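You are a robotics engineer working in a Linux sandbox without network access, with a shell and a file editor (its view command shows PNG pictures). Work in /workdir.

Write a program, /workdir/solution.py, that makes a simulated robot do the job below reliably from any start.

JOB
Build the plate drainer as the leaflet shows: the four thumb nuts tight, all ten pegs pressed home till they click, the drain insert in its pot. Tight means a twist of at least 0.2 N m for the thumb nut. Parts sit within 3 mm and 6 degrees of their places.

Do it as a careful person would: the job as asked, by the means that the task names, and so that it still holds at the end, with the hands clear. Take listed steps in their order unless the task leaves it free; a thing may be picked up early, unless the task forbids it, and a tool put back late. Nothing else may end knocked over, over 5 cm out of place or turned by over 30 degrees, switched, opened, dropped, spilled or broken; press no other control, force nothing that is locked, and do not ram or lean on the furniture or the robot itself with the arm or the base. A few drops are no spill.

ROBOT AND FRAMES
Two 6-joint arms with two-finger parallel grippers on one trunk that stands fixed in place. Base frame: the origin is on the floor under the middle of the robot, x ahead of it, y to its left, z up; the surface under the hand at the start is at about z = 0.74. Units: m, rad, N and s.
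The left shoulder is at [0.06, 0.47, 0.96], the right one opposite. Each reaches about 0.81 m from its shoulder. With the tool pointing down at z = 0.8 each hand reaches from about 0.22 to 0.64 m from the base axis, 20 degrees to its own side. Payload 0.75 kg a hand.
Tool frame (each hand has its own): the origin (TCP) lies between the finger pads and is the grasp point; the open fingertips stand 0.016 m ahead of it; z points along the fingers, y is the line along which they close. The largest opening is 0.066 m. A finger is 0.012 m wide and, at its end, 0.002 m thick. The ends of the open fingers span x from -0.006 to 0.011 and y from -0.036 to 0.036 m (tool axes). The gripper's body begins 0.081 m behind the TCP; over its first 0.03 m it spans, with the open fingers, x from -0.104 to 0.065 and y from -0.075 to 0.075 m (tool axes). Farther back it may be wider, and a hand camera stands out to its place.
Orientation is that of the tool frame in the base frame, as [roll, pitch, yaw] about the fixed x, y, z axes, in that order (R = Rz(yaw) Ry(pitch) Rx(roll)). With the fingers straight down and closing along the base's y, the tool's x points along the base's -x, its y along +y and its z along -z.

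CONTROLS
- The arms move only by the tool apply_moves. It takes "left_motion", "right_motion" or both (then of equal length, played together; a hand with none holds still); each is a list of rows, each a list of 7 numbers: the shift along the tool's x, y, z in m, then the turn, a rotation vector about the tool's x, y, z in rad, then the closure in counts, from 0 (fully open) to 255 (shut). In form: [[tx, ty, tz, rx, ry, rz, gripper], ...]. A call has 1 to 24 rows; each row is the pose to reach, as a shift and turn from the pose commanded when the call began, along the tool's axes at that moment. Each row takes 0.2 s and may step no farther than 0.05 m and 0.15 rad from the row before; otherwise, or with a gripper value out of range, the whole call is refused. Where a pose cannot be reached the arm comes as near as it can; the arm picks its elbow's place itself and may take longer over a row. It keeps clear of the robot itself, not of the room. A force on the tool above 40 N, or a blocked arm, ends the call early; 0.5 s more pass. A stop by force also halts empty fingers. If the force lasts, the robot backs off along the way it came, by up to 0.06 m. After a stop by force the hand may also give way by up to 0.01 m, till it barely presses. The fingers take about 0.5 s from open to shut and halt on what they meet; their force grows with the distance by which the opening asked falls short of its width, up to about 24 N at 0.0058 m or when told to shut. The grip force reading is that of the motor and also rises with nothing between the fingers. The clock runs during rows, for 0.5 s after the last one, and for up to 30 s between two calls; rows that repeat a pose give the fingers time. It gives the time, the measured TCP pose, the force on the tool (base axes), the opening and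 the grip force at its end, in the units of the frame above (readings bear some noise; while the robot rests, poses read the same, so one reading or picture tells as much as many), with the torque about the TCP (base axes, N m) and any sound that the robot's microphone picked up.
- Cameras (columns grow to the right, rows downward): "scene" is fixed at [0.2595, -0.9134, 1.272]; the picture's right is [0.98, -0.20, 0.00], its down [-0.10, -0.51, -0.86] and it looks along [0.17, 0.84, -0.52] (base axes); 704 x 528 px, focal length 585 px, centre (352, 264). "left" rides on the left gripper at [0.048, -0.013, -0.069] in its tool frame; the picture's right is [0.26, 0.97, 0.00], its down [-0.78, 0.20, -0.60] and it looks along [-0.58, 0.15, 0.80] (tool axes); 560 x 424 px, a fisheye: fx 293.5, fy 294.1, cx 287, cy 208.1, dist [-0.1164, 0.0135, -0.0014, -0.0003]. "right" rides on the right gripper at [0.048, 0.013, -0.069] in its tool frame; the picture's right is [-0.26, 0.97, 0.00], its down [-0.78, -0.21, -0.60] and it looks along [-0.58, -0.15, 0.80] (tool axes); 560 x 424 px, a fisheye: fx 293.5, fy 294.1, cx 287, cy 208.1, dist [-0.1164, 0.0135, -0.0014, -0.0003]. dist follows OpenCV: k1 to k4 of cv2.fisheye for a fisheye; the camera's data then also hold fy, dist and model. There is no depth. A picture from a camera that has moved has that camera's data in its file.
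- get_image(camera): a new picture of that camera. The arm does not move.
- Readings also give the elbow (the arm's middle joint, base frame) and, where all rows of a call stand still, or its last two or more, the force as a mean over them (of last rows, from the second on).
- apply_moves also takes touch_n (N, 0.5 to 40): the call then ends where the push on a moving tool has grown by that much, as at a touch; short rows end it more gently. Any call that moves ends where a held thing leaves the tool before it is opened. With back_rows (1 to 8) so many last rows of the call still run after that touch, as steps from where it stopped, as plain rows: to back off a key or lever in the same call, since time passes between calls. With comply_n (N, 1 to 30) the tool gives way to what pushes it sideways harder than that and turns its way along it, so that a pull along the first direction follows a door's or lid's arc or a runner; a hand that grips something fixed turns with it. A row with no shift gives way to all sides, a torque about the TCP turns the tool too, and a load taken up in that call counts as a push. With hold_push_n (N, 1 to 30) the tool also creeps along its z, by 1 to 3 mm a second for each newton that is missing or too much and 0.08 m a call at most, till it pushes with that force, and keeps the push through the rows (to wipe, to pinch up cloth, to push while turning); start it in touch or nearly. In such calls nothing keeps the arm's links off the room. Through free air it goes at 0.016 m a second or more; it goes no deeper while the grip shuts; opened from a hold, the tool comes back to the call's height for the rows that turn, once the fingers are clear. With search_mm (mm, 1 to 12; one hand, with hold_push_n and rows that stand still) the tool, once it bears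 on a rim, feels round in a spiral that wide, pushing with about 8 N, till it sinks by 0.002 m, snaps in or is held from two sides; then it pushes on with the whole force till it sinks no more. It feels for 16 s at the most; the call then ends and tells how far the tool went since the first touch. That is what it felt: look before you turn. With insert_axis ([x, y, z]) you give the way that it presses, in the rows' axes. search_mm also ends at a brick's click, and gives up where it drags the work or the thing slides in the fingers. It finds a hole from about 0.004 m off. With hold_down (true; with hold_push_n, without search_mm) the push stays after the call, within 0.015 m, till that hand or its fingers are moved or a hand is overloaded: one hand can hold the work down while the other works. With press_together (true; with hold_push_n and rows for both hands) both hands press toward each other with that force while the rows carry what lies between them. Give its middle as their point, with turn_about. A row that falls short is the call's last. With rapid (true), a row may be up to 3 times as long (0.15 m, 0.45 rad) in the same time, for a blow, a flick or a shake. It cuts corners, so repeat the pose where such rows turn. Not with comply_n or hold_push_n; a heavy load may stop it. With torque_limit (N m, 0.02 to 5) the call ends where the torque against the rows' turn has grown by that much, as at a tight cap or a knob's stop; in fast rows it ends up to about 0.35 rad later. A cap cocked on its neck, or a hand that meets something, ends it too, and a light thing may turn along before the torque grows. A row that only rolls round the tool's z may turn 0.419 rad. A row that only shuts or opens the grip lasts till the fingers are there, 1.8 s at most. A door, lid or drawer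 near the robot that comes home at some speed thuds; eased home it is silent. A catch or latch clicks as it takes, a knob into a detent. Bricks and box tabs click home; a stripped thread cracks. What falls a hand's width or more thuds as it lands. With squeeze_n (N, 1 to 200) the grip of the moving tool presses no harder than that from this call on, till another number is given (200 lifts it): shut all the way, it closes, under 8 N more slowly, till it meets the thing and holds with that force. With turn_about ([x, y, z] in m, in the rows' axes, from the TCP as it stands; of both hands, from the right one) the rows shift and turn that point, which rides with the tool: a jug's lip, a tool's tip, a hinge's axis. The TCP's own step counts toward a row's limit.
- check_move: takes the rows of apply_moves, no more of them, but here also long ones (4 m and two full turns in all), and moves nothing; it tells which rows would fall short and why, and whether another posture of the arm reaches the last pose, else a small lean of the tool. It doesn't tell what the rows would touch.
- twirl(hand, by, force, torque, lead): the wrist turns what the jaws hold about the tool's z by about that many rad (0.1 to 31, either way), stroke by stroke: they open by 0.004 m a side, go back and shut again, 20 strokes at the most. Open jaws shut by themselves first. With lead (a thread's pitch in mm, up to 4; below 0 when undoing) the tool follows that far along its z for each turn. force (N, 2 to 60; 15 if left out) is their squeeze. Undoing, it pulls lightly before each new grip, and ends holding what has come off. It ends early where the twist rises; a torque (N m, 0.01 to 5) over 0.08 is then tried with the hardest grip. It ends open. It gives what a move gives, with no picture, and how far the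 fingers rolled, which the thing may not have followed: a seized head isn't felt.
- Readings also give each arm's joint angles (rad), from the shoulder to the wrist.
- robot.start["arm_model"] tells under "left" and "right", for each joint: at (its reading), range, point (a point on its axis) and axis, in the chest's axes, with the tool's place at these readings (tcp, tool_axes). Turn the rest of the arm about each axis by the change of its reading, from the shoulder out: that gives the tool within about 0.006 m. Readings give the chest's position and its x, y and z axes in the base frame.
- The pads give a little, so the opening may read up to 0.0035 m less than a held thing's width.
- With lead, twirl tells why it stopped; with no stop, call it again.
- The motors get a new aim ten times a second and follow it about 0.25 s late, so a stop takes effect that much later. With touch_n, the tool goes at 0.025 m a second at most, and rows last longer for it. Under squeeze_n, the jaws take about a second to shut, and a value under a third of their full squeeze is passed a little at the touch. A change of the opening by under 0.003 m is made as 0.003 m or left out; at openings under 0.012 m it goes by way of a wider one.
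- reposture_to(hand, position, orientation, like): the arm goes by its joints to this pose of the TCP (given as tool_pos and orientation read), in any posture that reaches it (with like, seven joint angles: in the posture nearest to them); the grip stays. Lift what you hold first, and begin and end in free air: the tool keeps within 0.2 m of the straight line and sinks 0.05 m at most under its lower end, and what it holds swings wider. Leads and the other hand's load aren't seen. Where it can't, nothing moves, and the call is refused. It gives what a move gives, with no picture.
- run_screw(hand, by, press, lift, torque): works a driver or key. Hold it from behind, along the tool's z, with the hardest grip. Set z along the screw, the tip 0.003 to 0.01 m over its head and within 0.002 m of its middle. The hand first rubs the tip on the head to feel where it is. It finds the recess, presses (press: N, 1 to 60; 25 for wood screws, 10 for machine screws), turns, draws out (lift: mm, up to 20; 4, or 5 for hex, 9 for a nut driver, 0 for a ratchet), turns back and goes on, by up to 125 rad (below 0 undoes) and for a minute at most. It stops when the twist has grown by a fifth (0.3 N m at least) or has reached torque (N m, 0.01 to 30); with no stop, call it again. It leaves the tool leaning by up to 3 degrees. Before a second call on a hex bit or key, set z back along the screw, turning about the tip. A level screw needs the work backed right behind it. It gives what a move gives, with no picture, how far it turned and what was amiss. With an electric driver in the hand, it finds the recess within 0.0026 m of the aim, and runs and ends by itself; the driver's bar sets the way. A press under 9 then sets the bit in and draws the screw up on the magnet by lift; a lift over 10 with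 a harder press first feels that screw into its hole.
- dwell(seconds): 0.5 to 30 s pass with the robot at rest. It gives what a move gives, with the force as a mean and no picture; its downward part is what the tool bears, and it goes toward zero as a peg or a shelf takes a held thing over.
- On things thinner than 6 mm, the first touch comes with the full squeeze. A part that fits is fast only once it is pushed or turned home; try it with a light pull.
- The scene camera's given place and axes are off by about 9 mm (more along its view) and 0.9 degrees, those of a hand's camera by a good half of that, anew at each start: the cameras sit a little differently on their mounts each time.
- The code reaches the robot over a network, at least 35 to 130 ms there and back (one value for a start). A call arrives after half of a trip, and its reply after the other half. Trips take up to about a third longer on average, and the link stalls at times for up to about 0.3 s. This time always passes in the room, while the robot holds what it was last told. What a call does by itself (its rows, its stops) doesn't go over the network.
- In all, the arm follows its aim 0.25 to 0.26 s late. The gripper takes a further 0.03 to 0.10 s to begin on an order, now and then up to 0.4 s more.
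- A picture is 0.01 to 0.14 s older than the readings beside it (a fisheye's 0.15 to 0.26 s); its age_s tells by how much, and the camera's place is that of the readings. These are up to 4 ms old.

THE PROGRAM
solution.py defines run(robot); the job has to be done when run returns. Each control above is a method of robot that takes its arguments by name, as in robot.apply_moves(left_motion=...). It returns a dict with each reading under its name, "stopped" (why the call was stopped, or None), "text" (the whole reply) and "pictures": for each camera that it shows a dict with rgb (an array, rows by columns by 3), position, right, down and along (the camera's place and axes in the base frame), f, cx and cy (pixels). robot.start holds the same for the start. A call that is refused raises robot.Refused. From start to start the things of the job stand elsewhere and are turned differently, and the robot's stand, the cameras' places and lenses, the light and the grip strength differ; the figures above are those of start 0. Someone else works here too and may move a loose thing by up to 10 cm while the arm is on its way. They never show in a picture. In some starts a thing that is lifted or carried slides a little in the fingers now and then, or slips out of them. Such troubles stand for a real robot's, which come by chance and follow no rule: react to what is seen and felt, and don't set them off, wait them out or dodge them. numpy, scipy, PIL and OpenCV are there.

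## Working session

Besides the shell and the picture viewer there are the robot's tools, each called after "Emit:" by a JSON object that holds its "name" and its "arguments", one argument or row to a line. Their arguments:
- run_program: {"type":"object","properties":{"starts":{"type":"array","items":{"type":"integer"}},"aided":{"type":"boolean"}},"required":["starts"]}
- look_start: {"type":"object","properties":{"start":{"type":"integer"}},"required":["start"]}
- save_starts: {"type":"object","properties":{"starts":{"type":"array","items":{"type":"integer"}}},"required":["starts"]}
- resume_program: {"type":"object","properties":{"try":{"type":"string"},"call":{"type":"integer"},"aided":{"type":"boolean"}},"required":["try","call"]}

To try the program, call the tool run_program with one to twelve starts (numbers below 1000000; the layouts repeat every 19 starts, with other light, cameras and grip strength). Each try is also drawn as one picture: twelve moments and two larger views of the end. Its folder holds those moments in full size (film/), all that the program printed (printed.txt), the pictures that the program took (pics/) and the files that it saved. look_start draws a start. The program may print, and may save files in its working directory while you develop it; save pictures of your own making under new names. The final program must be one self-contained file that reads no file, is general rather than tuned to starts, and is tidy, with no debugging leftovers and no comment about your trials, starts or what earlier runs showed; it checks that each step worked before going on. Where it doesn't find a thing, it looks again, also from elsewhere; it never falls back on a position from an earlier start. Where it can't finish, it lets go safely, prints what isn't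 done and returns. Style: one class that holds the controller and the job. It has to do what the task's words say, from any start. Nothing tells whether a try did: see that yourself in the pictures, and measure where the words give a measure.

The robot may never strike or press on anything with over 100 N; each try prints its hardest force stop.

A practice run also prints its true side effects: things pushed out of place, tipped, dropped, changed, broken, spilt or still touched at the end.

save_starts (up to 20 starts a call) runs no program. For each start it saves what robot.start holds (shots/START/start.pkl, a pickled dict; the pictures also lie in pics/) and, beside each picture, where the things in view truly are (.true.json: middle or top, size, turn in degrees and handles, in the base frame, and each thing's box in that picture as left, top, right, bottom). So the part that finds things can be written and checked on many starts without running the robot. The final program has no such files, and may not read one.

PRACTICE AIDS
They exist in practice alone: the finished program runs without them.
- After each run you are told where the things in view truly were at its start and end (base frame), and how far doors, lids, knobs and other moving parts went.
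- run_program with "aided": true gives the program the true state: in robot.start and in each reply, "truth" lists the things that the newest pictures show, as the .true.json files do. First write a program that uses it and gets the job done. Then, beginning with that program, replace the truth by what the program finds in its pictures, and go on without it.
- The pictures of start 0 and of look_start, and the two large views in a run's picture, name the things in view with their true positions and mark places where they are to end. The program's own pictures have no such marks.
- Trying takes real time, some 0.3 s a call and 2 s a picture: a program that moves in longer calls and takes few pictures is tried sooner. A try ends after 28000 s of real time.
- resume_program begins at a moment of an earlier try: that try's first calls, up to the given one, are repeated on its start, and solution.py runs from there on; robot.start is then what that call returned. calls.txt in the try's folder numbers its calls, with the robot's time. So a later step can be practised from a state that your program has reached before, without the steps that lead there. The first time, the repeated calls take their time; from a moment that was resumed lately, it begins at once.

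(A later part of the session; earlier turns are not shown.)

```bash
cd /workdir && cat src/d_find.py
```

```text
# ---------------------------------------------------------------- finding things

CELL = 0.003
XS, YS = np.arange(0.15, 0.85, CELL), np.arange(-0.72, 0.72, CELL)
WARM, GREEN, COOL, PALE, DARK = (1, 0, -1), (-0.8, 1, -0.2), (-1, 0, 1), (-1, 1, 0), (-1, 0, 0)

# How things stand out from above: tint, height, length, width, and the band round them.
# Under DARK, the length is that between the two stud holes.
SIGNS = {
    "pot": [(GREEN, 0.785, 0.075, 0.075, 0.030), (GREEN, 0.760, 0.060, 0.060, 0.030)],
    "peg": [(GREEN, 0.827, 0.009, 0.009, 0.008), (GREEN, 0.752, 0.011, 0.011, 0.008)],
    "nut": [(GREEN, 0.753, 0.018, 0.018, 0.012), (GREEN, 0.787, 0.018, 0.018, 0.012)],
    "rail": [(DARK, 0.767, 0.208, 0.006, 0.006), (DARK, 0.758, 0.208, 0.006, 0.006),
             (WARM, 0.759, 0.240, 0.030, 0.010)],
    "bearer": [(DARK, 0.757, 0.090, 0.006, 0.006), (DARK, 0.766, 0.090, 0.006, 0.006),
               (WARM, 0.755, 0.128, 0.028, 0.010)],
    "insert": [(COOL, 0.750, 0.040, 0.040, 0.015), (COOL, 0.756, 0.100, 0.012, 0.015)],
    "board": [(PALE, 0.750, 0.310, 0.200, 0.020), (COOL, 0.750, 0.310, 0.200, 0.020)],
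}


def top_view(views, mix, height):
    """The tint of a level plane as all views together show it, and where it is shown."""
    total, weights = np.zeros((2, len(XS), len(YS)), np.float32)
    for view in views:
        x, y, z = view.camera[:3, 3]
        rows, columns = np.abs(XS - x) < 0.42, np.abs(YS - y) < 0.42
        image, shown = flatten(view, tint(view, mix), height, XS[rows], YS[columns])
        ranges = (XS[rows, None] - x) ** 2 + (YS[columns] - y) ** 2 + (z - height) ** 2
        weight = shown * (z - height) ** 2 / ranges ** 2 * (ranges < 0.25)
        total[np.ix_(rows, columns)] += weight * image
        weights[np.ix_(rows, columns)] += weight
    return total / (weights + 1e-3), weights > 0.5


def patches(image, shown, length, width, band, count):
    """Places and headings of the plain oblongs that stand out most on all their sides."""
    best, headings = np.zeros((2,) + image.shape)
    span = int((np.hypot(length, width) / 2 + 2 * band) / CELL)
    steps = np.arange(-span, span + 1)
    layers = np.dstack([shown, image * shown, image ** 2 * shown])
    for yaw in np.arange(0, np.pi, 0.016 / length) if length > width else [0.0]:
        inner = box_kernel(length, width, yaw, CELL, span)
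        area, inside, square = np.moveaxis(under(layers, inner / inner.sum()), -1, 0)
        inside, square = inside / (area + 1e-4), square / (area + 1e-4)
        drops = []
        for turn, sides in ((0, (length + 2 * band, width)), (np.pi / 2, (length, width + 2 * band))):
            flanks = box_kernel(*sides, yaw, CELL, span) - inner
            ahead = steps[:, None] * np.cos(yaw + turn) + steps * np.sin(yaw + turn) > 0
            for flank in (flanks * ahead, flanks * ~ahead):
                seen, total = np.moveaxis(under(layers[..., :2], flank / flank.sum()), -1, 0)
                drops.append((inside * seen - total) / (seen + 0.05))
        score = np.average(np.sort(drops, 0), 0, (3, 3, 1, 0)) * np.clip(2 * area - 0.4, 0, 1)
        if length > width:
            score /= 1 + 8 * np.sqrt(np.abs(square - inside ** 2))
        headings[score > best] = yaw
        np.maximum(best, score, out=best)
    found = []
    while len(found) < count and best.max() > 0.01:
        i, j = np.unravel_index(best.argmax(), best.shape)
        yaw = headings[i, j]
        found.append((XS[i], YS[j], yaw))
        along = (XS[:, None] - XS[i]) * np.cos(yaw) + (YS - YS[j]) * np.sin(yaw)
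        across = (YS - YS[j]) * np.cos(yaw) - (XS[:, None] - XS[i]) * np.sin(yaw)
        best[(np.abs(along) < 0.6 * length + 0.005) & (np.abs(across) < 0.6 * width + 0.005)] = 0
    return found


def likely_places(views, count, mix, height, length, width, band):
    image, shown = top_view(views, mix, height)
    if not shown.any():
        return []
    if mix is DARK:
        holes = np.array(patches(image, shown, width, width, band, 80)).reshape(-1, 3)
        return [(*(one + other)[:2] / 2, heading(one - other)) for index, one in enumerate(holes)
                for other in holes[:index] if abs(size(one - other) - length) < 0.0045][:count + 25]
    if mix is not PALE:
        image = np.maximum(image, np.median(image[shown]))
    return patches(image, shown, length, width, band, count + 8)


def postures(kind, x, y, yaw, height):
    """The ways in which a part may lie at a place, the usual one first."""
    facing = rot(UP * yaw)
    if kind in ("bearer", "rail"):
        return [frame((x, y, height), facing @ rot((roll, pitch, 0))) @ shift(z=-0.008)
                for roll, pitch in [(0, 0), (0, 0.1), (0, -0.1), (0.4, 0), (-0.4, 0)]] + [
            frame((x, y, height), facing @ rot((side * np.pi / 2, 0, 0))) for side in (1, -1)]
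    if kind == "board":
        return [frame((x, y, TABLE + 0.005), facing)]
    if kind == "insert" and height > 0.753:
        return [frame((x, y, 0.758), facing @ rot(UP * end) @ rot((0, 1.75, 0))) for end in (0, np.pi)]
    if kind == "peg" and height < 0.8:
        return [frame((x, y, height), rot(UP * a) @ rot((0, np.pi / 2, 0))) @ shift(z=-0.034)
                for a in np.arange(0, 6.2, np.pi / 12)]
    seen_at = {"insert": -0.048, "peg": 0.034, "nut": 0.002, "pot": height - 0.785}[kind]
    tilts = {"nut": (0.7, np.pi / 2, np.pi), "peg": ()}.get(kind, (0.25,))
    return [frame((x, y, height), rot(tilt * np.array([np.cos(a), np.sin(a), 0]))) @ shift(z=-seen_at)
            for tilt in (0,) + tilts for a in (np.arange(0, 6.2, np.pi / 4) if tilt % np.pi else [0])]


def views_of(views, point, count):
    """The views that show a point from nearest."""
    shown = []
    for view in views:
        seen = carry(inverse(view.camera), point)
        cover = sample(view.cover, pixels(view.lens, seen)[None, None], 9.0)[0, 0]
        if seen[2] > 0 and cover < point[2] + 0.02:
            shown.append(view)
    return sorted(shown, key=lambda view: size(view.camera[:3, 3] - point))[:count]


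def best_posture(kind, guesses, views):
    """The best fit from several guesses. Lying level is preferred where it fits about as well."""
    reaches = (24, 14, 8, 4) if kind == "pot" else (9, 5, 4)
    height = 0.002 if kind == "board" else 0.005
    best, level = None, bool(lean(guesses[0]) < 0.01)
    for index, guess in enumerate(guesses[:level] + guesses * (kind != "board")):
        tilt = 0.01 if level and index == 0 else 0.1 if kind in ("rail", "peg") else 0.2
        result = fit(SHAPES[kind], guess, views, [0.008, 0.008, height, tilt, tilt, 0.1], reaches)
        result.score -= 0.04 * (level and index > 0)
        if best is None or result.score > best.score:
            best = result
        if best.score > 0.76 or (index == 1 and best.score < 0.12):
            break
    return best


def discover(kind, count, views, known):
    """Up to so many new things of a kind, given those that are known."""
    def is_new(result):
        if kind == "board" and abs(result.pose[1, 3]) < 0.15:
            return False
        return result.count > 20 and underside(kind, result.pose) > TABLE - 0.006 and all(
            size(result.pose[:3, 3] - other.pose[:3, 3]) > (0.15 if kind == "board" else 0.014)
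            for other in known + found if other.kind != "base" and (other.kind == "board") == (kind == "board"))

    found, doubtful = [], []
    for sign in SIGNS[kind]:
        for view in views:
            cover_up(view, known + found)
        for x, y, yaw in likely_places(views, count, *sign):
            near = views_of(views, np.array([x, y, sign[1]]), 5)
            result = best_posture(kind, postures(kind, x, y, yaw, sign[1]), near)
            LOG.append((kind, result.score, result.count, result.pose))
            if result.score > 0.56 and is_new(result):
                found.append(Record(kind=kind, pose=result.pose, seat=None, score=result.score))
                if len(found) == count:
                    return found
            else:
                doubtful.append(result)
    for result in sorted(doubtful, key=lambda result: -result.score):
        if len(found) < count and result.score > 0.4 and is_new(result):
            found.append(Record(kind=kind, pose=result.pose, seat=None, score=result.score))
    return found


def table_bounds(views, middle):
    """How far ahead the wooden top begins, and the line on which the leaflet stands at its back."""
    warmth = top_view(views, WARM, TABLE)[0]
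    rises, xs = warmth[4:] - warmth[:-4], XS[2:-2]
    edge = xs[np.argmax(np.median(rises[:, np.abs(YS - middle) < 0.3], 1) * (xs < 0.42))]
    behind = np.abs(xs - edge - 0.4) < 0.05
    sides = middle + np.linspace(-0.15, 0.15, 6)
    feet = [xs[np.argmin(np.median(rises[:, np.abs(YS - y) < 0.03], 1) * behind)] for y in sides]
    slope, start = siegelslopes(feet, sides)
    return edge, slope, start
```

```bash
cd /workdir && cat src/e_plan.py
```

```text
# ---------------------------------------------------------------- planning

GRID = 0.002
GRID_X, GRID_Y = np.meshgrid(np.arange(0, 1, GRID), np.arange(-0.8, 0.8, GRID), indexing="ij")
FINGERS = np.vstack([skin([part], 0.003 if part.look else 0.009) for part in finger_shape(1e-6)])
BODY = skin([piece(block(0.169, 0.15, 0.03, (-0.0195, 0, -0.096))),
             piece(block(0.14, 0.09, 0.06, (0.03, 0, -0.135))),
             piece(block(0.09, 0.09, 0.12, (0, 0, -0.18)))], 0.015)

# Per kind: width between the pads, height of the grip on the part, how far out on the
# fingers it may lie, tilts of the hand (below zero the camera is low), shifts along a bar.
HOLDS = {
    "bearer": (0.026, 0.002, (0.010, 0.013), (0, 0.26, -0.26, 0.52, -0.52, -0.75), (0, 0.02, -0.02)),
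    "rail": (0.028, 0.002, (0.009, 0.013), (0, 0.26, -0.26, 0.52, -0.52, -0.75), (0, 0.025, -0.025)),
    "nut": (0.0256, 0.002, (0.0105, 0.013), (0, 0.26, -0.26, 0.52, -0.52, 0.8, -0.8, 1.1, -1.1), (0,)),
    "peg": (0.0116, 0.031, (0.003, 0.013), (0, 0.26, -0.26, -0.52, -0.7, -0.87), (0,)),
    "pot": (0.056, 0.028, (0.0,), (0, 0.26, -0.26, 0.52, -0.52, -0.75), (0,)),
    "insert": (0.015, 0.042, (0.008, 0.013), (0, 0.26, -0.26, 0.52, -0.52, -0.75, -0.95), (0,)),
}

# Per kind: the lean from which it falls back upright, and the level patch that it needs.
FOOTING = {"bearer": (0.87, 0.14, 0.038), "rail": (0.87, 0.25, 0.04), "nut": (0.8, 0.022, 0.022),
           "peg": (0.0, 0.11, 0.025), "pot": (0.3, 0.07, 0.07), "insert": (0.3, 0.062, 0.062)}


def cells(points):
    return (np.clip((points[..., 0] / GRID + 0.5).astype(int), 0, GRID_X.shape[0] - 1),
            np.clip(((points[..., 1] + 0.8) / GRID + 0.5).astype(int), 0, GRID_X.shape[1] - 1))


def disc(radius):
    return cv2.getStructuringElement(cv2.MORPH_ELLIPSE, (2 * round(radius / GRID) + 1,) * 2)


def relief(ground, things):
    """The height of everything on the table, as it is and with margins round it."""
    heights = ground.copy()
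    for thing in things:
        points = carry(thing.pose, SKINS[thing.kind])
        np.maximum.at(heights, cells(points), points[:, 2])
    heights = cv2.morphologyEx(heights, cv2.MORPH_CLOSE, np.ones((3, 3)))
    return Record(heights=heights, tight=cv2.dilate(heights, disc(0.002)),
                  easy=cv2.dilate(heights, disc(0.006)), wide=cv2.dilate(heights, disc(0.016)))


def clearance(heights, poses, points):
    """For each pose, how high its lowest point stays over the relief."""
    world = points @ poses[:, :3, :3].transpose(0, 2, 1) + poses[:, None, :3, 3]
    return (world[..., 2] - heights[cells(world)]).min(1)


def fingers(opening):
    return FINGERS + np.outer(np.sign(FINGERS[:, 1]), (0, opening / 2, 0))


def wrist_strain(stretch, uprightness):
    """The cost of a long reach and of a leaning hand."""
    cost = (np.maximum(stretch - 0.53, 0) / 0.035) ** 2 + 3 * (1 - uprightness)
    return np.where((stretch < 0.586) & (stretch > 0.15) & (uprightness > 0.55), cost, np.inf)


def strain(arm, poses):
    """The cost of holding each tool pose; infinite where it is out of reach."""
    joints, stretch = backward(inverse(arm.root) @ poses)
    _, shoulder, elbow, forearm, wrist, roll = (joints - arm.offsets).T
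    cost = (wrist_strain(stretch, -poses[:, 2, 2]) + (np.maximum(0.6 - wrist, 0) / 0.25) ** 2
            + 0.5 * forearm ** 2 + 0.03 * roll ** 2)
    return np.where((shoulder < 1.15) & (elbow < 2.9) & (np.abs(forearm) < 2) & (wrist > 0.25)
                    & (wrist < 2.05) & (np.abs(roll) < 2.8), cost, np.inf)


def cheapest(arm, poses, opening, land, extra=0.0):
    """The cost and the index of the best tool pose that is in reach and touches nothing."""
    cost = strain(arm, poses) + extra
    points = fingers(opening)
    best = (np.inf, 0)
    for index in np.argsort(cost):
        if not cost[index] < best[0]:
            break
        pose = poses[index:index + 1]
        if clearance(land.wide, pose, BODY)[0] > 0.008 and clearance(land.tight, pose, points)[0] > 0.0015:
            best = min(best, (cost[index] + 1.5 * (clearance(land.easy, pose, points)[0] < 0.001), index))
    return best


def grips(kind):
    """The tool poses, in a part's frame, in which the hand may hold it."""
    width, height, depths, tilts, shifts = HOLDS[kind]
    sides = [(0, width, height)] + [(roll, 0.017, 0.006) for roll in (np.pi / 2, -np.pi / 2) if kind not in ROUND]
    for (roll, width, height), tilt, depth, along, spare in product(sides, tilts, depths, shifts, (0.018, 0.01)):
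        twirls = kind == "nut" and tilt == 0
        tool = (spin(x=roll) @ shift(along, 0, height) @ spin(y=tilt) @ frame(axes=DOWN)
                @ shift(0 if twirls else -0.004, 0, -depth))
        yield Record(tool=tool, width=width, opening=min(width + spare, 0.066), family=(roll, tilt),
                     seats=twirls or (kind != "nut" and roll == 0),
                     cost=(depth > depths[0]) * 0.7 + (spare < 0.018) * 0.7 + abs(along) * 25 + (tilt > 0) * 0.3
                     + (kind == "peg" and tilt < -0.6) * 3)


def turnings(kind):
    """The turns about a part's own axis that leave it the same."""
    return np.array([spin(z=yaw) for yaw in np.arange(0, 6.28, np.pi / 12 if kind in ROUND else np.pi)])


GRIPS = {kind: list(grips(kind)) for kind in HOLDS}
TURNINGS = {kind: turnings(kind) for kind in HOLDS}


def ways(arms, kind, pose, land, choice, askew=False):
    """For each arm and each family of the chosen grips, the cheapest way to hold a part at a pose.

    Askew, the hand may also come at it leaning sideways: the pads turn the part as they shut.
    """
    slack = np.array([0, 0.14, -0.14, 0.28, -0.28] if askew and kind in ("bearer", "rail", "nut") else [0])
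    leans = np.array([shift(z=0.01) @ spin(x=angle) @ shift(z=-0.01) for angle in slack])
    turned = TURNINGS[kind]
    best = {}
    for arm in arms:
        for grip in choice(arm):
            key = (arm.name, grip.family)
            if key in best and best[key].cost <= grip.cost + best[key].strain:
                continue
            tools = ((turned @ grip.tool)[:, None] @ leans).reshape(-1, 4, 4)
            cost, index = cheapest(arm, pose @ tools, grip.opening, land, np.tile(8 * np.abs(slack), len(turned)))
            if cost + grip.cost < (best[key].cost if key in best else np.inf):
                best[key] = Record(arm=arm, grip=grip, tool=tools[index], cost=cost + grip.cost,
                                   strain=strain(arm, pose @ tools[index:index + 1])[0],
                                   held=inverse(turned[index // len(slack)] @ grip.tool))
    return sorted(best.values(), key=lambda way: way.cost)


def endings(arms, kind, goal, land):
    """Per arm, the grips with which a part can be seated at a goal, each with the cost of that added."""
    found = {arm.name: [] for arm in arms}
    for arm, grip in product(arms, GRIPS[kind]):
        if grip.seats:
            tools = goal @ TURNINGS[kind] @ grip.tool
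            cost = cheapest(arm, tools, grip.width + 0.008, land)[0]
            if cost < np.inf:
                found[arm.name].append(Record(**{**vars(grip), "cost": grip.cost + 1.5 * cost}))
    return {name: sorted(some, key=lambda grip: grip.cost) for name, some in found.items()}


def route(arm, goal, land, points):
    """A way to a tool pose, straight in the joints and lifted as far as the relief asks."""
    start, end = backward(inverse(arm.root) @ np.array([arm.pose, goal]))[0]
    trial = forward(np.linspace(start, end, 12))
    rows = sum(max(size(step[:3]) / 0.04, size(step[3:]) / 0.13) for step in map(gap, trial, trial[1:]))
    count = int(rows) + 1
    poses = arm.root @ forward(np.linspace(start, end, 3 * count + 1))
    need = poses[:, 2, 3] + np.maximum(0.018 - clearance(land.wide, poses, points), 0)
    need = maximum_filter1d(need, 5)
    poses[:, 2, 3] = np.minimum(np.maximum.accumulate(need), np.maximum.accumulate(need[::-1])[::-1])
    for pose in poses:
        wrist = pose[:3, 3] - HAND * pose[:3, 2] - arm.root[:3, 3]
        room = np.sqrt(max(0.597 ** 2 - wrist[2] ** 2, 0.01))
        pose[:2, 3] -= wrist[:2] * max(1 - room / size(wrist[:2]), 0)
    return [*poses[::3], goal]


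def level_spots(land, allowed, length, width, yaw):
    """Well spread places where a patch of this size lies level: x, y, height, and how cramped each is."""
    heights = np.where(allowed, land.heights, 9.0).astype(np.float32)[::2, ::2]
    span = int(np.hypot(length, width) / (4 * GRID)) + 1
    patch = disc(length / 4) if length == width else (box_kernel(length, width, yaw, 2 * GRID, span) > 0.5)
    top, bottom = (extreme(heights, patch.astype(np.uint8)) for extreme in (cv2.dilate, cv2.erode))
    level = (top - bottom < 0.0025) & (top < TABLE + 0.045)
    margin = np.minimum(cv2.distanceTransform(level.astype(np.uint8), cv2.DIST_L2, 3) * 2 * GRID, 0.05)
    blocks = margin[:245, :399].reshape(35, 7, 57, 7).transpose(0, 2, 1, 3).reshape(35, 57, 49)
    rows, columns = np.nonzero(blocks.max(-1) > 0)
    inner = blocks.argmax(-1)[rows, columns]
    i, j = 7 * rows + inner // 7, 7 * columns + inner % 7
    return np.c_[GRID_X[2 * i, 2 * j], GRID_Y[2 * i, 2 * j], top[i, j], 3 * (1 - margin[i, j] / 0.05) ** 2]


def rough_strain(arm, spots, tools):
    """For each spot and each tool pose relative to it, the part of the strain that needs no joints."""
    wrists = tools[:, :3, 3] - HAND * tools[:, :3, 2] - arm.root[:3, 3]
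    return wrist_strain(size(spots[:, None, :3] + wrists), -tools[:, 2, 2])


def attitudes(thing):
    """How a part may be put down: its axes when let go and once it has settled, and a cost."""
    axes, axis = thing.pose[:3, :3], thing.pose[:3, 2]
    tilt = np.arccos(np.clip(axis[2], -1, 1))
    righting = unit(np.cross(axis, UP))
    upright = rot(righting * tilt) @ axes
    limit = FOOTING[thing.kind][0]
    found = [(rot(righting * (tilt - left)) @ axes, upright, 5 * left)
             for left in (0, limit / 2, limit) if limit > 0 and left < tilt + 0.01]
    return found + [(axes, axes, 0.0)] * bool(tilt > limit)


def staging(arms, thing, takes, ends, land, allowed):
    """Ways to put a part down elsewhere, the most promising first.

    They are ranked by how well the grips that are to follow could then take it.
    """
    kind, plans = thing.kind, []
    for axes, settled, handicap in attitudes(thing):
        lying = lean(settled) > 0.1
        length, width = FOOTING[kind][1:] if not (lying and kind == "insert") else (0.13, 0.06)
        axis = settled[:, 2] if lying and kind in ROUND else settled[:, 0]
        follow = {arm.name: [grip for grip in ends[arm.name] if grip.opening > grip.width + 0.012 or kind == "pot"]
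                  for arm in arms}
        if lying and kind in ("nut", "bearer", "rail"):
            follow = {arm.name: [grip for grip in GRIPS[kind] if grip.cost < 0.5 and not grip.seats
                                 and abs(grip.family[1]) < 0.9] for arm in arms}
            handicap += 12
        spots = None
        for yaw in np.arange(0, 6.28, np.pi / 8):
            if spots is None or length > width:
                spots = level_spots(land, allowed, length, width, heading(axis) + yaw)
            released, rested = (resting(kind, (0, 0), rot(UP * yaw) @ some, 0) for some in (axes, settled))
            put = np.array([rough_strain(take.arm, spots, (released @ inverse(take.held))[None])[:, 0] + take.cost
                            for take in takes])
            then = np.full(len(spots), 30.0)
            for arm in arms:
                families = {grip.family: grip for grip in follow[arm.name][::-1]}
                for grip in families.values():
                    tools = rested @ TURNINGS[kind][::2 if kind in ROUND else 1] @ grip.tool
                    tools = tools[np.abs(tools[:, 2, 1]) < 0.3]
                    if len(tools):
                        then = np.minimum(then, rough_strain(arm, spots, tools).min(1) + grip.cost)
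            total = put + then + handicap + spots[:, 3] + 3 * size(spots[:, :2] - thing.pose[:2, 3])
            for index in np.argsort(total, None)[:150]:
                take, spot = np.unravel_index(index, total.shape)
                if total[take, spot] < np.inf:
                    there = shift(*spots[spot, :3])
                    plans.append(Record(rank=total[take, spot], take=takes[take], released=there @ released,
                                        rested=there @ rested, direct=handicap < 12,
                                        cost=total[take, spot] - put[take, spot] - then[spot] + takes[take].cost))
    return sorted(plans, key=lambda plan: plan.rank)
```

```bash
cd /workdir && sed -n 1,300p src/f_job.py
```

```text
# ---------------------------------------------------------------- the job

# The left hand's poses for the survey: x, y, z, yaw and tilt in degrees. The right mirrors them.
SURVEY = [(0.27, 0.15, 1.03, 0, 0), (0.40, 0.15, 1.00, 0, 0), (0.50, 0.15, 0.92, -20, 15),
          (0.42, 0.15, 0.90, -75, 25), (0.42, 0.19, 0.93, -140, 10), (0.42, 0.36, 0.97, -70, 10),
          (0.56, 0.40, 1.00, 0, 10), (0.56, 0.30, 0.98, 60, 0), (0.47, 0.15, 0.93, 80, -15),
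          (0.47, 0.17, 0.93, 130, -28), (0.36, 0.30, 0.93, 20, 0), (0.42, 0.42, 1.02, 0, 0),
          (0.28, 0.40, 1.03, 0, 0)]
COUNTS = {"pot": 1, "peg": 10, "nut": 4, "rail": 2, "bearer": 2, "insert": 1, "board": 2}

# How far each joint stays from its aim while its angle falls, rests or rises, and its stiffness.
LAG = np.array([[2.6, 8.0, 14.0, 3.0, 5.0, 3.8], [0, 5.8, 5.5, 0, 0.5, 0],
                [-2.6, 3.5, -2.5, -3.0, -4.0, -3.8]]) / 1000
SAG = np.array([0.07, 0.035, 0.0])
STIFFNESS = np.array([100.0, 250.0, 230.0, 40.0, 130.0, 10.0])
DEAD = np.array([1.0, 1.2, 2.0, 3.0, 3.0, 3.0]) / 1000
ROLL_LIMIT = 2.85

# Where a part is tried on its seat after each fresh look: outward from the shoulder, and across.
PECKS = [np.array(offsets) / 1000 for offsets in (
    [(0, 0), (-1, 0), (0, 0)], [(0, 0), (0, 1.2), (0, -1.2), (1.2, 0)], [(0, 0), (-1.5, 1), (-1.5, -1), (1, 1), (1, -1)],
    [(0, 0), (0, 2.2), (0, -2.2), (-2.5, 0), (2.2, 0)], [(0, 0), (-2, 2), (-2, -2), (2, 2), (2, -2)])]


def seats():
    """Where each part goes on the base, in the leaflet's order, and how deep it sinks to get there."""
    def seat(name, kind, u, v, z, depth, yaw=0.0):
        return Record(name=name, kind=kind, pose=shift(u, v, z) @ spin(z=yaw), depth=depth)

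    (left, far), (right, near) = STUDS[0], STUDS[3]
    middle, rows = (left + right) / 2, (("far", far), ("near", near))
    sides = (("right", right), ("left", left))
    return ([seat(f"{side} bearer", "bearer", u, 0, 0.014, 0.042, np.pi / 2) for side, u in sides]
            + [seat(f"{row} rail", "rail", middle, v, 0.031, 0.026) for row, v in rows]
            + [seat(f"{row} {side} nut", "nut", u, v, 0.047, 0.008) for side, u in sides for row, v in rows]
            + [seat(f"peg {number} of the {row} row", "peg", middle + u, v, 0.069, 0.0135)
               for row, v in rows for number, u in enumerate(PEG_HOLES, 1)]
            + [seat("pot", "pot", RING, 0, 0.046, 0.011), seat("insert", "insert", RING, 0, 0.059, 0.077)])


def raised(pose, height):
    return shift(z=height) @ pose


def between(start, goals, step, turn):
    """Evenly spaced poses along straight lines through the goals."""
    path = []
    for goal in goals:
        whole = gap(start, goal)
        count = int(max(size(whole[:3]) / step, size(whole[3:]) / turn)) + 1
        path += [nudged(start, whole * (index + 1) / count) for index in range(count)]
        start = goal
    return path


def eased(start, path):
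    """A path with a gentle start and a gentle end."""
    path = [nudged(start, gap(start, path[0]) * 0.35)] + path
    return path[:-1] + [nudged(path[-2], gap(*path[-2:]) * share) for share in (0.6, 0.88, 1)]


def outside_base(pose, points):
    """How far points lie outside the footprint of a base that stands at a pose."""
    return (np.abs(carry(inverse(pose), points)[..., :2]) - (0.1675, 0.085)).max(-1)


class DrainerJob:
    """Controls both arms and builds the drainer."""

    def __init__(self, robot):
        self.robot = robot
        self.arms = [Record(name=name, side=side, shoulder=shift(0.06, side * 0.47, 0.96),
                            root=shift(0.06, side * 0.47, 0.96), offsets=np.zeros(6), mount=None,
                            learned=np.zeros((3, 6)), opening=0.066, held=None, in_step=False)
                     for name, side in (("left", 1), ("right", -1))]
        self.things, self.open_seats = [], seats()
        self.base = self.edge = self.ground = self.allowed = None
        self.heard = ""
        self.read(robot.start)

    # ------------------------------------------------------------ moving

    def read(self, reply):
        self.heard += str(reply.get("heard", ""))
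        for arm in self.arms:
            axes = Rotation.from_euler("xyz", reply[arm.name + "_orientation"]).as_matrix()
            arm.reading = frame(reply[arm.name + "_tool_pos"], axes)
            arm.joints = backward(inverse(arm.shoulder) @ arm.reading)[0][0]
            arm.pose = arm.root @ forward(arm.joints + arm.offsets)[0]
            arm.width = reply[arm.name + "_grip_width"]
            arm.twist = -np.dot(reply[arm.name + "_ft_torque"], arm.pose[:3, 2])
            if arm.held:
                arm.held.pose = arm.pose @ arm.in_hand
        return reply

    def reposture(self, arm, pose):
        """Goes to a pose by the joints, after which the commanded pose is known exactly."""
        joints = backward(inverse(arm.root) @ pose)[0][0] - arm.offsets
        arm.command = arm.shoulder @ forward(joints - self.lag(arm, joints, np.ones(6, int)))[0]
        arm.in_step = True
        self.read(self.robot.reposture_to(
            hand=arm.name, position=arm.command[:3, 3].tolist(),
            orientation=Rotation.from_matrix(arm.command[:3, :3]).as_euler("xyz").tolist()))

    def play(self, rows, **options):
        """Plays rows of six numbers per arm. Tells whether they all ran."""
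        motions = {}
        for arm, steps in rows:
            counts = round(255 * (1 - arm.opening / 0.066))
            motions[arm.name + "_motion"] = [[*map(float, step), counts] for step in steps]
        reply = self.read(self.robot.apply_moves(**motions, **options))
        done = not reply["stopped"] and "short by" not in reply["text"]
        for arm, steps in rows:
            arm.command = arm.command @ twist(steps[-1]) if done else arm.reading
        for arm in self.arms:
            arm.in_step &= done
        return done

    def send(self, plans):
        """Takes each arm through its commanded poses, in as many calls as that needs."""
        paths = [(arm, between(arm.command, commands, 0.049, 0.148)) for arm, commands in plans]
        count = max(len(path) for _, path in paths)
        paths = [(arm, path + path[-1:] * (count - len(path))) for arm, path in paths]
        return all(self.play([(arm, [gap(np.eye(4), inverse(arm.command) @ pose)
                                     for pose in path[first:first + 20]]) for arm, path in paths])
                   for first in range(0, count, 20))

    @staticmethod
    def lag(arm, joints, way):
        """How far the joints will stay from their aims, each falling (0), resting (1) or rising (2)."""
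        reach = UPPER_ARM * np.sin(joints[1] + CROOK) + FOREARM * np.sin(joints[1] + joints[2])
        lag = (LAG + arm.learned)[way, np.arange(6)]
        lag[1] += SAG[way[1]] * reach
        return lag

    def steer(self, arm, poses, push=0.0):
        """The commands that make a soft arm pass through true poses and end with a downward push."""
        passed, arm.way, aims = arm.joints, np.ones(6, int), []
        for joints in backward(inverse(arm.root) @ np.array(poses))[0] - arm.offsets:
            moved = np.abs(joints - passed) > DEAD
            arm.way = np.where(moved, np.where(joints > passed, 2, 0), arm.way)
            passed = np.where(moved, joints, passed)
            aims.append(joints - self.lag(arm, joints, arm.way))
        if push:
            pressed = arm.held.pose if arm.held else arm.pose
            point = carry(inverse(arm.pose), pressed[:3, 3])
            heights = (forward(joints + np.r_[np.zeros((1, 6)), np.eye(6)] * 1e-5) @ np.r_[point, 1])[:, 2]
            aims[-1] = aims[-1] - push * (heights[1:] - heights[0]) / 1e-5 / STIFFNESS
        return list(arm.shoulder @ forward(aims))

    def move(self, arm, goals, step=0.01, push=0.0, wait=1, free=False):
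        """Moves the tool along straight lines. A slow move in free air tells the lag that is left."""
        path = between(arm.pose, goals, step, 0.135)
        commands = self.steer(arm, eased(arm.pose, path) if step > 0.02 else path, push)
        done = self.send([(arm, commands + commands[-1:] * wait)])
        if done and free:
            aim = backward(inverse(arm.shoulder) @ arm.command)[0][0]
            error = np.clip(arm.joints - aim - self.lag(arm, arm.joints, arm.way), -0.006, 0.006)
            arm.learned[arm.way, np.arange(6)] += 0.2 * error * (arm.way != 1)
            arm.learned[1] = (arm.learned[0] + arm.learned[2]) / 2
        return done

    def move_both(self, paths):
        plans = [(arm, self.steer(arm, path)) for arm, path in zip(self.arms, paths)]
        return self.send([(arm, commands + commands[-1:]) for arm, commands in plans])

    def settle(self, arm, goal, within):
        """Moves to a pose in free air, and corrects what is left over."""
        for _ in range(3):
            done = self.move(arm, [goal], free=True)
            if not done or size(arm.pose[:2, 3] - goal[:2, 3]) < within:
                break
        return done

    def grip(self, arm, opening):
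        """Sets the fingers, with the arm at ease where it is."""
        arm.opening = min(opening, 0.066)
        return self.send([(arm, self.steer(arm, [arm.pose]))]) and self.fingers_there(arm)

    def fingers_there(self, arm):
        if arm.opening and abs(arm.width - arm.opening) > 0.004:
            return self.play([(arm, [np.zeros(6)])])
        return True

    def land(self, without=None):
        return relief(self.ground, [thing for thing in self.things if thing is not without])

    def travel(self, arm, goal):
        """Goes to a tool pose over everything on the way, once the other arm has made room."""
        other = self.arms[arm is self.arms[0]]
        if size(other.pose[:2, 3] - other.root[:2, 3]) > 0.3:
            self.park(other)
        return self.cross(arm, goal)

    def cross(self, arm, goal):
        if not arm.in_step:
            self.reposture(arm, arm.pose)
        points = [BODY, fingers(max(arm.width, arm.opening))[::3]]
        if arm.held:
            points.append(carry(arm.in_hand, SKINS[arm.held.kind][::5]))
        return self.move(arm, route(arm, goal, self.land(arm.held), np.vstack(points)), step=0.044)

    def park(self, arm):
        self.cross(arm, frame((0.29, arm.side * 0.42, 1.02), pointing(0)))

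    # ------------------------------------------------------------ seeing

    def picture(self, arm):
        picture = self.robot.get_image(camera=arm.name)["pictures"][arm.name]
        rgb = cv2.GaussianBlur(picture["rgb"].astype(np.float32), (0, 0), 0.7)
        lens = {key: picture[key] for key in ("f", "fy", "cx", "cy", "dist")}
        rows, columns = np.indices(rgb.shape[:2])
        inside = np.hypot(columns - lens["cx"], rows - lens["cy"]) < 0.945 * lens["f"]
        blank = np.where(np.pad(inside[2:-2, 2:-2], 2), -9, 9).astype(np.float32)
        given = frame(picture["position"], squared([picture[key] for key in ("right", "down", "along")]))
        return Record(arm=arm, lens=lens, rgb=rgb, blank=blank, given=given, reading=arm.reading, width=arm.width)

    @staticmethod
    def register(view):
        """Works out where a view's camera truly was, and what the fingers hide in it."""
        arm = view.arm
        view.joints = backward(inverse(arm.shoulder) @ view.given @ inverse(arm.given_mount))[0][0]
        view.camera = arm.root @ forward(view.joints + arm.offsets)[0] @ arm.mount
        view.hand = view.blank.copy()
        for part in finger_shape(view.width):
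            paint(view.hand, view.lens, inverse(arm.mount), part, 9, 3)
        view.cover = view.hand
        return view

    def look(self, arm):
        return self.register(self.picture(arm))

    def survey(self):
        """Pictures of the whole table from both hands."""
        def pose(arm, x, y, z, yaw, tilt):
            return frame((x, arm.side * y, z), pointing(arm.side * np.radians(yaw), np.radians(tilt)))

        for arm in self.arms[::-1]:
            self.reposture(arm, pose(arm, *SURVEY[0]))
        views = []
        for stop in SURVEY:
            self.move_both([between(arm.pose, [pose(arm, *stop)], 0.04, 0.135) for arm in self.arms])
            views += [self.picture(arm) for arm in self.arms]
        return views

    def calibrate(self, views):
        """Finds the base, and the errors of both arms and their cameras from how they see it."""
        for arm in self.arms:
            own = [view for view in views if view.arm is arm]
            given = np.mean([inverse(view.reading) @ view.given for view in own], 0)
            arm.given_mount = frame(given[:3, 3], squared(given[:3, :3].T))
            arm.fingers = find_fingers(own, arm.given_mount).pose
            arm.mount = inverse(arm.fingers) @ arm.given_mount
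        base = None
        for doubt, reaches, enough in (([0.015] * 3 + [0.05] * 3, (20, 12, 6, 4), 0.68),
                                       ([0.004] * 3 + [0.015] * 3, (10, 6, 4), 0.6)):
            sightings = []
            for view in map(self.register, views):
                if abs(view.reading[1, 3]) < 0.38:
                    guess = base if base is not None else spot_base(
                        view, frame((0.52, 0, TABLE), rot(-UP * np.pi / 2)), 0.14, 0.4)
                    result = guess is not None and fit(SHAPES["base"], guess, [view], doubt, reaches)
                    if result and result.score > enough and result.count > 120:
                        sightings.append((view, result))
            if any(sum(view.arm is arm for view, _ in sightings) < 3 for arm in self.arms):
                raise LookupError("the drainer's base was not found")
            base = self.adjust(sightings)
        for view in views:
            self.register(view)
        self.base = Record(kind="base", pose=base, seat=None)

    def adjust(self, sightings):
        """Fits joint offsets, camera mounts and shoulder places so that all sightings of the base agree."""
        middle = np.median([result.pose for _, result in sightings], 0)
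        start = frame((*middle[:2, 3], TABLE), rot(UP * heading(middle[:, 0])))
        doubt = np.r_[0.02, 0.012, 0.015, 0.05, 0.04, 0.05, [0.006] * 3, [0.008] * 3, [0.003] * 6]
        weights = []
        for view, result in sightings:
            swing = lever(result.pose[:3, 3] - view.camera[:3, 3]) * ([0.0004] * 3 + [0.0015] * 3)
            weights.append(np.linalg.cholesky(np.linalg.inv(np.linalg.inv(result.info) + swing @ swing.T)).T)

        def misfit(values):
            base, misses = nudged(start, np.r_[values[36:38], 0, 0, 0, values[38]]), []
            for arm, own in zip(self.arms, values[:36].reshape(2, 18)):
                arm.offsets, arm.root = own[:6], arm.shoulder @ twist(own[12:])
                arm.mount = inverse(twist(own[6:12])) @ arm.given_mount
                misses += [own / doubt, gap(twist(own[6:12]), arm.fingers) / [7e-4, 7e-4, 1e-3, 3e-3, 4e-3, 3e-3]]
            tools = forward([view.joints + view.arm.offsets for view, _ in sightings])
            for (view, result), tool, weight in zip(sightings, tools, weights):
                camera = view.arm.root @ tool @ view.arm.mount
                misses.append(weight @ gap(result.pose, view.camera @ inverse(camera) @ base))
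            return np.concatenate(misses)

        values = np.concatenate([np.r_[arm.offsets, gap(np.eye(4), arm.fingers), np.zeros(6)]
                                 for arm in self.arms] + [np.zeros(3)])
        for loss in ("soft_l1", "cauchy"):
            values = least_squares(misfit, values, x_scale=0.01, loss=loss, f_scale=1.5, ftol=1e-4).x
        misfit(values)
```

```bash
cd /workdir && sed -n 300,600p src/f_job.py
```

```text
        misfit(values)
        return nudged(start, np.r_[values[36:38], 0, 0, 0, values[38]])

    def take_stock(self, views):
        """Finds the parts, and maps the table with what stands fixed on and about it."""
        self.things = [self.base]
        for kind, count in COUNTS.items():
            self.things += discover(kind, count, views, self.things)
        pegs = [thing.pose[:3, 3] for thing in self.of_kind("peg")]
        middle = np.median(pegs, 0)[1] + 0.305 if pegs else 0.0
        self.edge, slope, foot = table_bounds(views, middle)
        ahead, aside = GRID_X - self.edge, GRID_Y - middle
        leaflet = np.clip(1.9 * (GRID_X - foot - slope * GRID_Y + 0.003), 0, 0.26) * (np.abs(aside) < 0.225)
        basket = 0.15 * ((ahead > 0.265) & (aside < -0.49))
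        stand = 0.1 * (GRID_X < 0.195)
        holders = np.zeros(GRID_X.shape)
        for x, y, _ in pegs:
            holders[(np.abs(GRID_X - x) < 0.013) & (np.abs(GRID_Y - y) < 0.024)] = 0.034
        self.ground = TABLE + np.maximum.reduce([leaflet, basket, stand, holders])
        self.allowed = (ahead > 0.015) & (ahead < 0.45) & (np.abs(aside) < 0.58) & (self.ground == TABLE)

    def of_kind(self, kind):
        return [thing for thing in self.things if thing.kind == kind]

    def sight(self, thing, view, doubt, reaches=(10, 6, 4)):
        """Fits a known thing anew in a view."""
        cover_up(view, [other for other in self.things if other is not thing and other.kind != "board"])
        return fit(SHAPES[thing.kind], thing.pose, [view], doubt, reaches)

    def sight_base(self, view):
        """The base's pose as this view has it. What lies on the base is moved along with it."""
        result = self.sight(self.base, view, [0.003, 0.003, 0.001, 0.004, 0.004, 0.02], (14, 8, 4))
        if result.score < 0.6:
            view.cover = view.hand
            guesses = [self.base.pose] + [spot_base(view, self.base.pose, 0.11, 0.4)] * (not view.arm.held)
            cover_up(view, [thing for thing in self.things if thing.kind in HOLDS])
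            others = [fit(SHAPES["base"], guess, [view], [0.01, 0.01, 0.002, 0.01, 0.01, 0.05], (24, 12, 6, 4))
                      for guess in guesses if guess is not None]
            result = max([result] + [other for other in others if other.count > 100], key=lambda some: some.score)
            if result.score < 0.5:
                return None
        self.shift_base(frame((*result.pose[:2, 3], TABLE), rot(UP * heading(result.pose[:, 0]))))
        return result.pose

    def shift_base(self, pose):
        old = self.base.pose
        for thing in self.things:
            if outside_base(old, thing.pose[:3, 3]) < 0 and all(thing is not arm.held for arm in self.arms):
                thing.pose = pose @ inverse(old) @ thing.pose

    def sight_loose(self, thing, view):
        """Checks that a loose part lies where it was, and refines its pose."""
        tilt = 0.015 if lean(thing.pose) < 0.03 else 0.06
        result = self.sight(thing, view, [0.003, 0.003, 0.0015, tilt, tilt, 0.04], (14, 8, 4))
        found = result.score > 0.38 and result.count > 20
        if found:
            thing.pose = result.pose
        return found

    def sight_held(self, arm, view):
        """Refines where the held part lies in the hand. Tells whether it was seen there."""
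        own = Record(lens=view.lens, rgb=view.rgb, cover=view.hand, camera=arm.mount)
        parts, doubt = SHAPES[arm.held.kind], [0.002, 0.0007, 0.002, 0.02, 0.06, 0.02]
        best = None
        for x, z, pitch in [(0, 0, 0)] + list(product((-0.004, 0.004), (0, 0.006), (-0.12, 0.12))):
            guess = shift(x, 0, z) @ spin(y=pitch) @ arm.in_hand
            result = fit(parts, guess, [own], doubt, (16, 8, 4), about=np.array([0.003, 0, 0.008]))
            if best is None or result.score > best.score + 0.03:
                best = result
            if best.score > 0.6:
                break
        if best.score > 0.3:
            arm.in_hand = best.pose
            arm.held.pose = arm.pose @ arm.in_hand
        return best.score > 0.3

    def look_round(self, place):
        """Pictures of a place from three sides."""
        arm = min(self.arms, key=lambda arm: size(place[:2] - arm.root[:2, 3]))
        outward = place[:2] - arm.root[:2, 3]
        over = arm.root[:2, 3] + unit(outward) * np.clip(size(outward), 0.25, 0.57)
        land, views = self.land(), []
        arm.opening = 0.066
        for turn in (-1.5, 0, 1.5):
            poses = np.array([frame((*over, z), pointing(heading(outward) + turn, 0.2, heading(outward)))
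                              for z in (0.9, 0.94, 0.98, 1.02)])
            clear = clearance(land.wide, poses, np.r_[BODY, fingers(0.066)]) > 0.03
            self.travel(arm, poses[np.argmax(clear) if clear.any() else -1])
            views.append(self.look(arm))
        return views

    def search(self, kind, last_seen):
        """Looks for a part of a kind that is not accounted for: where it last was, then everywhere."""
        places = [np.array([self.edge + ahead, y]) for ahead in (0.1, 0.27) for y in (-0.45, -0.15, 0.15, 0.45)]
        views = []
        for place in [last_seen[:2]] + sorted(places, key=lambda place: size(place - last_seen[:2])):
            views = views[-6:] + self.look_round(place)
            found = discover(kind, 1, views, self.things)
            if found:
                self.things += found
                return
        raise LookupError(f"a {kind} was not found")

    def find_again(self, thing):
        self.things = [other for other in self.things if other is not thing]
        self.search(thing.kind, thing.pose[:3, 3])

    # ------------------------------------------------------------ handling

    def holding(self, arm):
        """Whether the fingers still hold their part. If they don't, it is looked for."""
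        if not arm.held or arm.width > arm.hold.width - 0.0055:
            return bool(arm.held)
        thing, arm.held = arm.held, None
        self.grip(arm, 0.03)
        self.find_again(thing)
        return False

    def pick(self, thing, way):
        """Takes a part up and sees how it lies in the hand."""
        arm = way.arm
        arm.opening = 0.066 if thing.kind != "peg" else 0.05
        self.travel(arm, raised(thing.pose @ way.tool, 0.042))
        if not self.sight_loose(thing, self.look(arm)):
            self.find_again(thing)
            return False
        tool = thing.pose @ way.tool
        arm.opening = way.grip.opening
        self.settle(arm, raised(tool, 0.03), 0.0015)
        if not (self.move(arm, [tool], step=0.012) and self.grip(arm, 0)
                and abs(arm.width - way.grip.width + 0.0015) < 0.0045):
            self.let_go(arm, way.grip.opening)
            self.find_again(thing)
            return False
        slip = carry(inverse(arm.pose), tool[:3, 3]) * [1, 0, 1]
        arm.held, arm.hold, arm.in_hand = thing, way.grip, shift(*slip) @ way.held
        self.move(arm, [raised(arm.pose, 0.04 if thing.kind == "peg" else 0.025)], step=0.008)
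        return self.holding(arm)

    def let_go(self, arm, opening):
        """Opens the fingers and draws them back."""
        arm.held = None
        self.grip(arm, opening)
        if not arm.in_step:
            self.reposture(arm, arm.pose)
        back = arm.pose @ shift(z=-0.015)
        self.move(arm, [back, raised(back, 0.03)], step=0.015)

    def put_down(self, arm, released, rested):
        """Sets the held part down at a pose, and sees how it has come to rest."""
        thing = arm.held
        tool = released @ inverse(arm.in_hand)
        self.travel(arm, raised(tool, 0.025))
        if not self.holding(arm):
            return
        self.sight_held(arm, self.look(arm))
        pose = resting(thing.kind, released[:3, 3], tool[:3, :3] @ arm.in_hand[:3, :3],
                       underside(thing.kind, released))
        self.move(arm, [pose @ inverse(arm.in_hand)], step=0.008)
        thing.pose = frame((*thing.pose[:2, 3], rested[2, 3]), rested[:3, :3])
        self.let_go(arm, arm.hold.width + 0.016)
        if not self.sight_loose(thing, self.look(arm)):
            self.find_again(thing)

    def best_staging(self, thing, takes, ends, keep_out=False):
        """The best of the promising ways to put a part down that pass a full check."""
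        land, passed = self.land(thing), []
        for plan in staging(self.arms, thing, takes, ends, land, self.allowed & ~np.bool_(keep_out))[:1500]:
            take = plan.take
            if any(size(plan.rested[:3, 3] - other.rested[:3, 3]) < 0.01 and other.total < np.inf for other in passed):
                continue
            plan.total = plan.cost + cheapest(take.arm, plan.released @ inverse(take.held)[None],
                                              take.grip.width + 0.016, land)[0]
            if plan.total < np.inf:
                then = ways(self.arms, thing.kind, plan.rested, land, lambda arm: ends[arm.name], True)
                plan.total += then[0].cost if then else 30 if plan.direct else 0
                passed.append(plan)
                if len(passed) == 8:
                    break
        return min(passed, key=lambda plan: plan.total, default=None)

    def restage(self, thing, ends, keep_out=False):
        """Moves a part to a better place, and rights it as far as one grip allows."""
        takes = ways(self.arms, thing.kind, thing.pose, self.land(), lambda arm: GRIPS[thing.kind], True)
        plan = self.best_staging(thing, takes, ends, keep_out) if takes else None
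        if plan is None:
            self.find_again(thing)
        elif self.pick(thing, plan.take):
            self.put_down(plan.take.arm, plan.released, plan.rested)

    def set_aside(self, arm, ends):
        """Puts the held part down where it can be taken afresh."""
        take = Record(arm=arm, grip=arm.hold, held=arm.in_hand, cost=0.0)
        plan = self.best_staging(arm.held, [take], ends)
        if plan is None:
            raise LookupError(f"no room to put a {arm.held.kind} down")
        self.put_down(arm, plan.released, plan.rested)

    # ------------------------------------------------------------ drawing the base near

    def work_place(self):
        """Where the base is in reach of both upright hands: at the table's edge, between the boards."""
        boards = np.vstack([carry(board.pose, SKINS["board"][::7]) for board in self.of_kind("board")] + [UP * 9 + 9])
        poses = [frame((max(self.edge + 0.09, 0.38), y, TABLE), rot(-UP * np.pi / 2))
                 for y in np.arange(-0.06, 0.06, 0.002)]
        return max(poses, key=lambda pose: min(outside_base(pose, boards).min(), 0.008)
                   - 0.2 * abs(pose[1, 3] + 0.015))

    def bring_base(self):
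        """Clears the way, and slides the base to the work place."""
        goal = self.work_place()
        for _ in range(16):
            miss = gap(self.base.pose, goal)
            if size(miss[:2]) < 0.008 and abs(miss[5]) < 0.05:
                return
            path = [self.base.pose] + between(self.base.pose, [goal], 0.02, 0.04)
            margins = [(min(outside_base(pose, carry(thing.pose, SKINS[thing.kind][::5])).min() for pose in path), thing)
                       for thing in self.things if thing.kind in HOLDS and thing.kind != "peg"]
            margin, nearest = min(margins, key=lambda pair: pair[0])
            holds = margin > 0.006 and self.rim_holds(path)
            if holds:
                self.drag(goal, holds)
                continue
            if margin > 0.006:
                nearest = min(margins, key=lambda pair: pair[0] - 0.08 * (pair[1].kind in ("pot", "insert")))[1]
            grid = np.dstack([GRID_X, GRID_Y, GRID_X])
            sweep = np.min([outside_base(pose, grid) for pose in path], 0)
            seat = next(seat for seat in self.open_seats if seat.kind == nearest.kind)
            self.restage(nearest, endings(self.arms, seat.kind, goal @ seat.pose, relief(self.ground, [])),
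                         sweep < (0.12 if nearest.kind in ("pot", "insert") else 0.025))
        raise LookupError("the base could not be drawn near")

    def rim_holds(self, path):
        """For each arm, a tool pose on its own half of the base's near rim that is free all along a path."""
        holds, land = [], self.land(self.base)
        for arm in self.arms:
            tools = np.array([shift(-arm.side * u, -0.083, 0.0105) @ spin(z=end) @ spin(y=tilt) @ frame(axes=DOWN)
                              @ shift(-0.004, 0, -0.0145)
                              for u in np.arange(0.09, 0.145, 0.01) for end in (0, np.pi)
                              for tilt in (0, 0.15, -0.15, 0.3, -0.3, -0.45)])
            cost = np.array([0 if (arm.side * carry(tool, BODY)[:, 0]).max() < -0.018 else np.inf for tool in tools])
            for pose in path[::2] + path[-1:]:
                free = ((clearance(land.wide, pose @ tools, BODY) > 0.008)
                        & (clearance(land.tight, pose @ tools, fingers(0.02)[::2]) > 0))
                cost = np.maximum(cost, np.where(free, strain(arm, pose @ tools), np.inf))
            if cost.min() == np.inf:
                return None
            holds.append(tools[cost.argmin()])
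        return holds

    def drag(self, goal, holds):
        """Slides the base by its near rim, with one hand toward each end."""
        for arm, hold in zip(self.arms, holds):
            arm.opening = 0.05
            self.cross(arm, raised(self.base.pose @ hold, 0.05))
        for arm, hold in zip(self.arms, holds):
            expected = self.base.pose
            seen = self.sight_base(self.look(arm))
            if seen is None or size(gap(expected, seen)[:2]) > 0.012:
                self.let_go_both()
                return self.find_base()
            arm.opening = 0.02
            self.settle(arm, raised(seen @ hold, 0.02), 0.002)
            self.move(arm, [seen @ hold], step=0.008)
        for arm in self.arms:
            self.grip(arm, 0)
        path = between(self.base.pose, [goal], 0.012, 0.03)
        self.move_both([[pose @ inverse(self.base.pose) @ arm.pose for pose in path] for arm in self.arms])
        self.shift_base(goal)
        self.let_go_both()
        return self.find_base()

    def let_go_both(self):
        for arm in self.arms:
            self.grip(arm, max(arm.opening, 0.02))
        self.move_both([between(arm.pose, [raised(arm.pose, 0.07)], 0.02, 0.1) for arm in self.arms])

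    def find_base(self):
        if all(self.sight_base(self.look(arm)) is None for arm in self.arms):
            if all(self.sight_base(view) is None for view in self.look_round(self.base.pose[:3, 3])):
                raise LookupError("the base was lost from sight")
```

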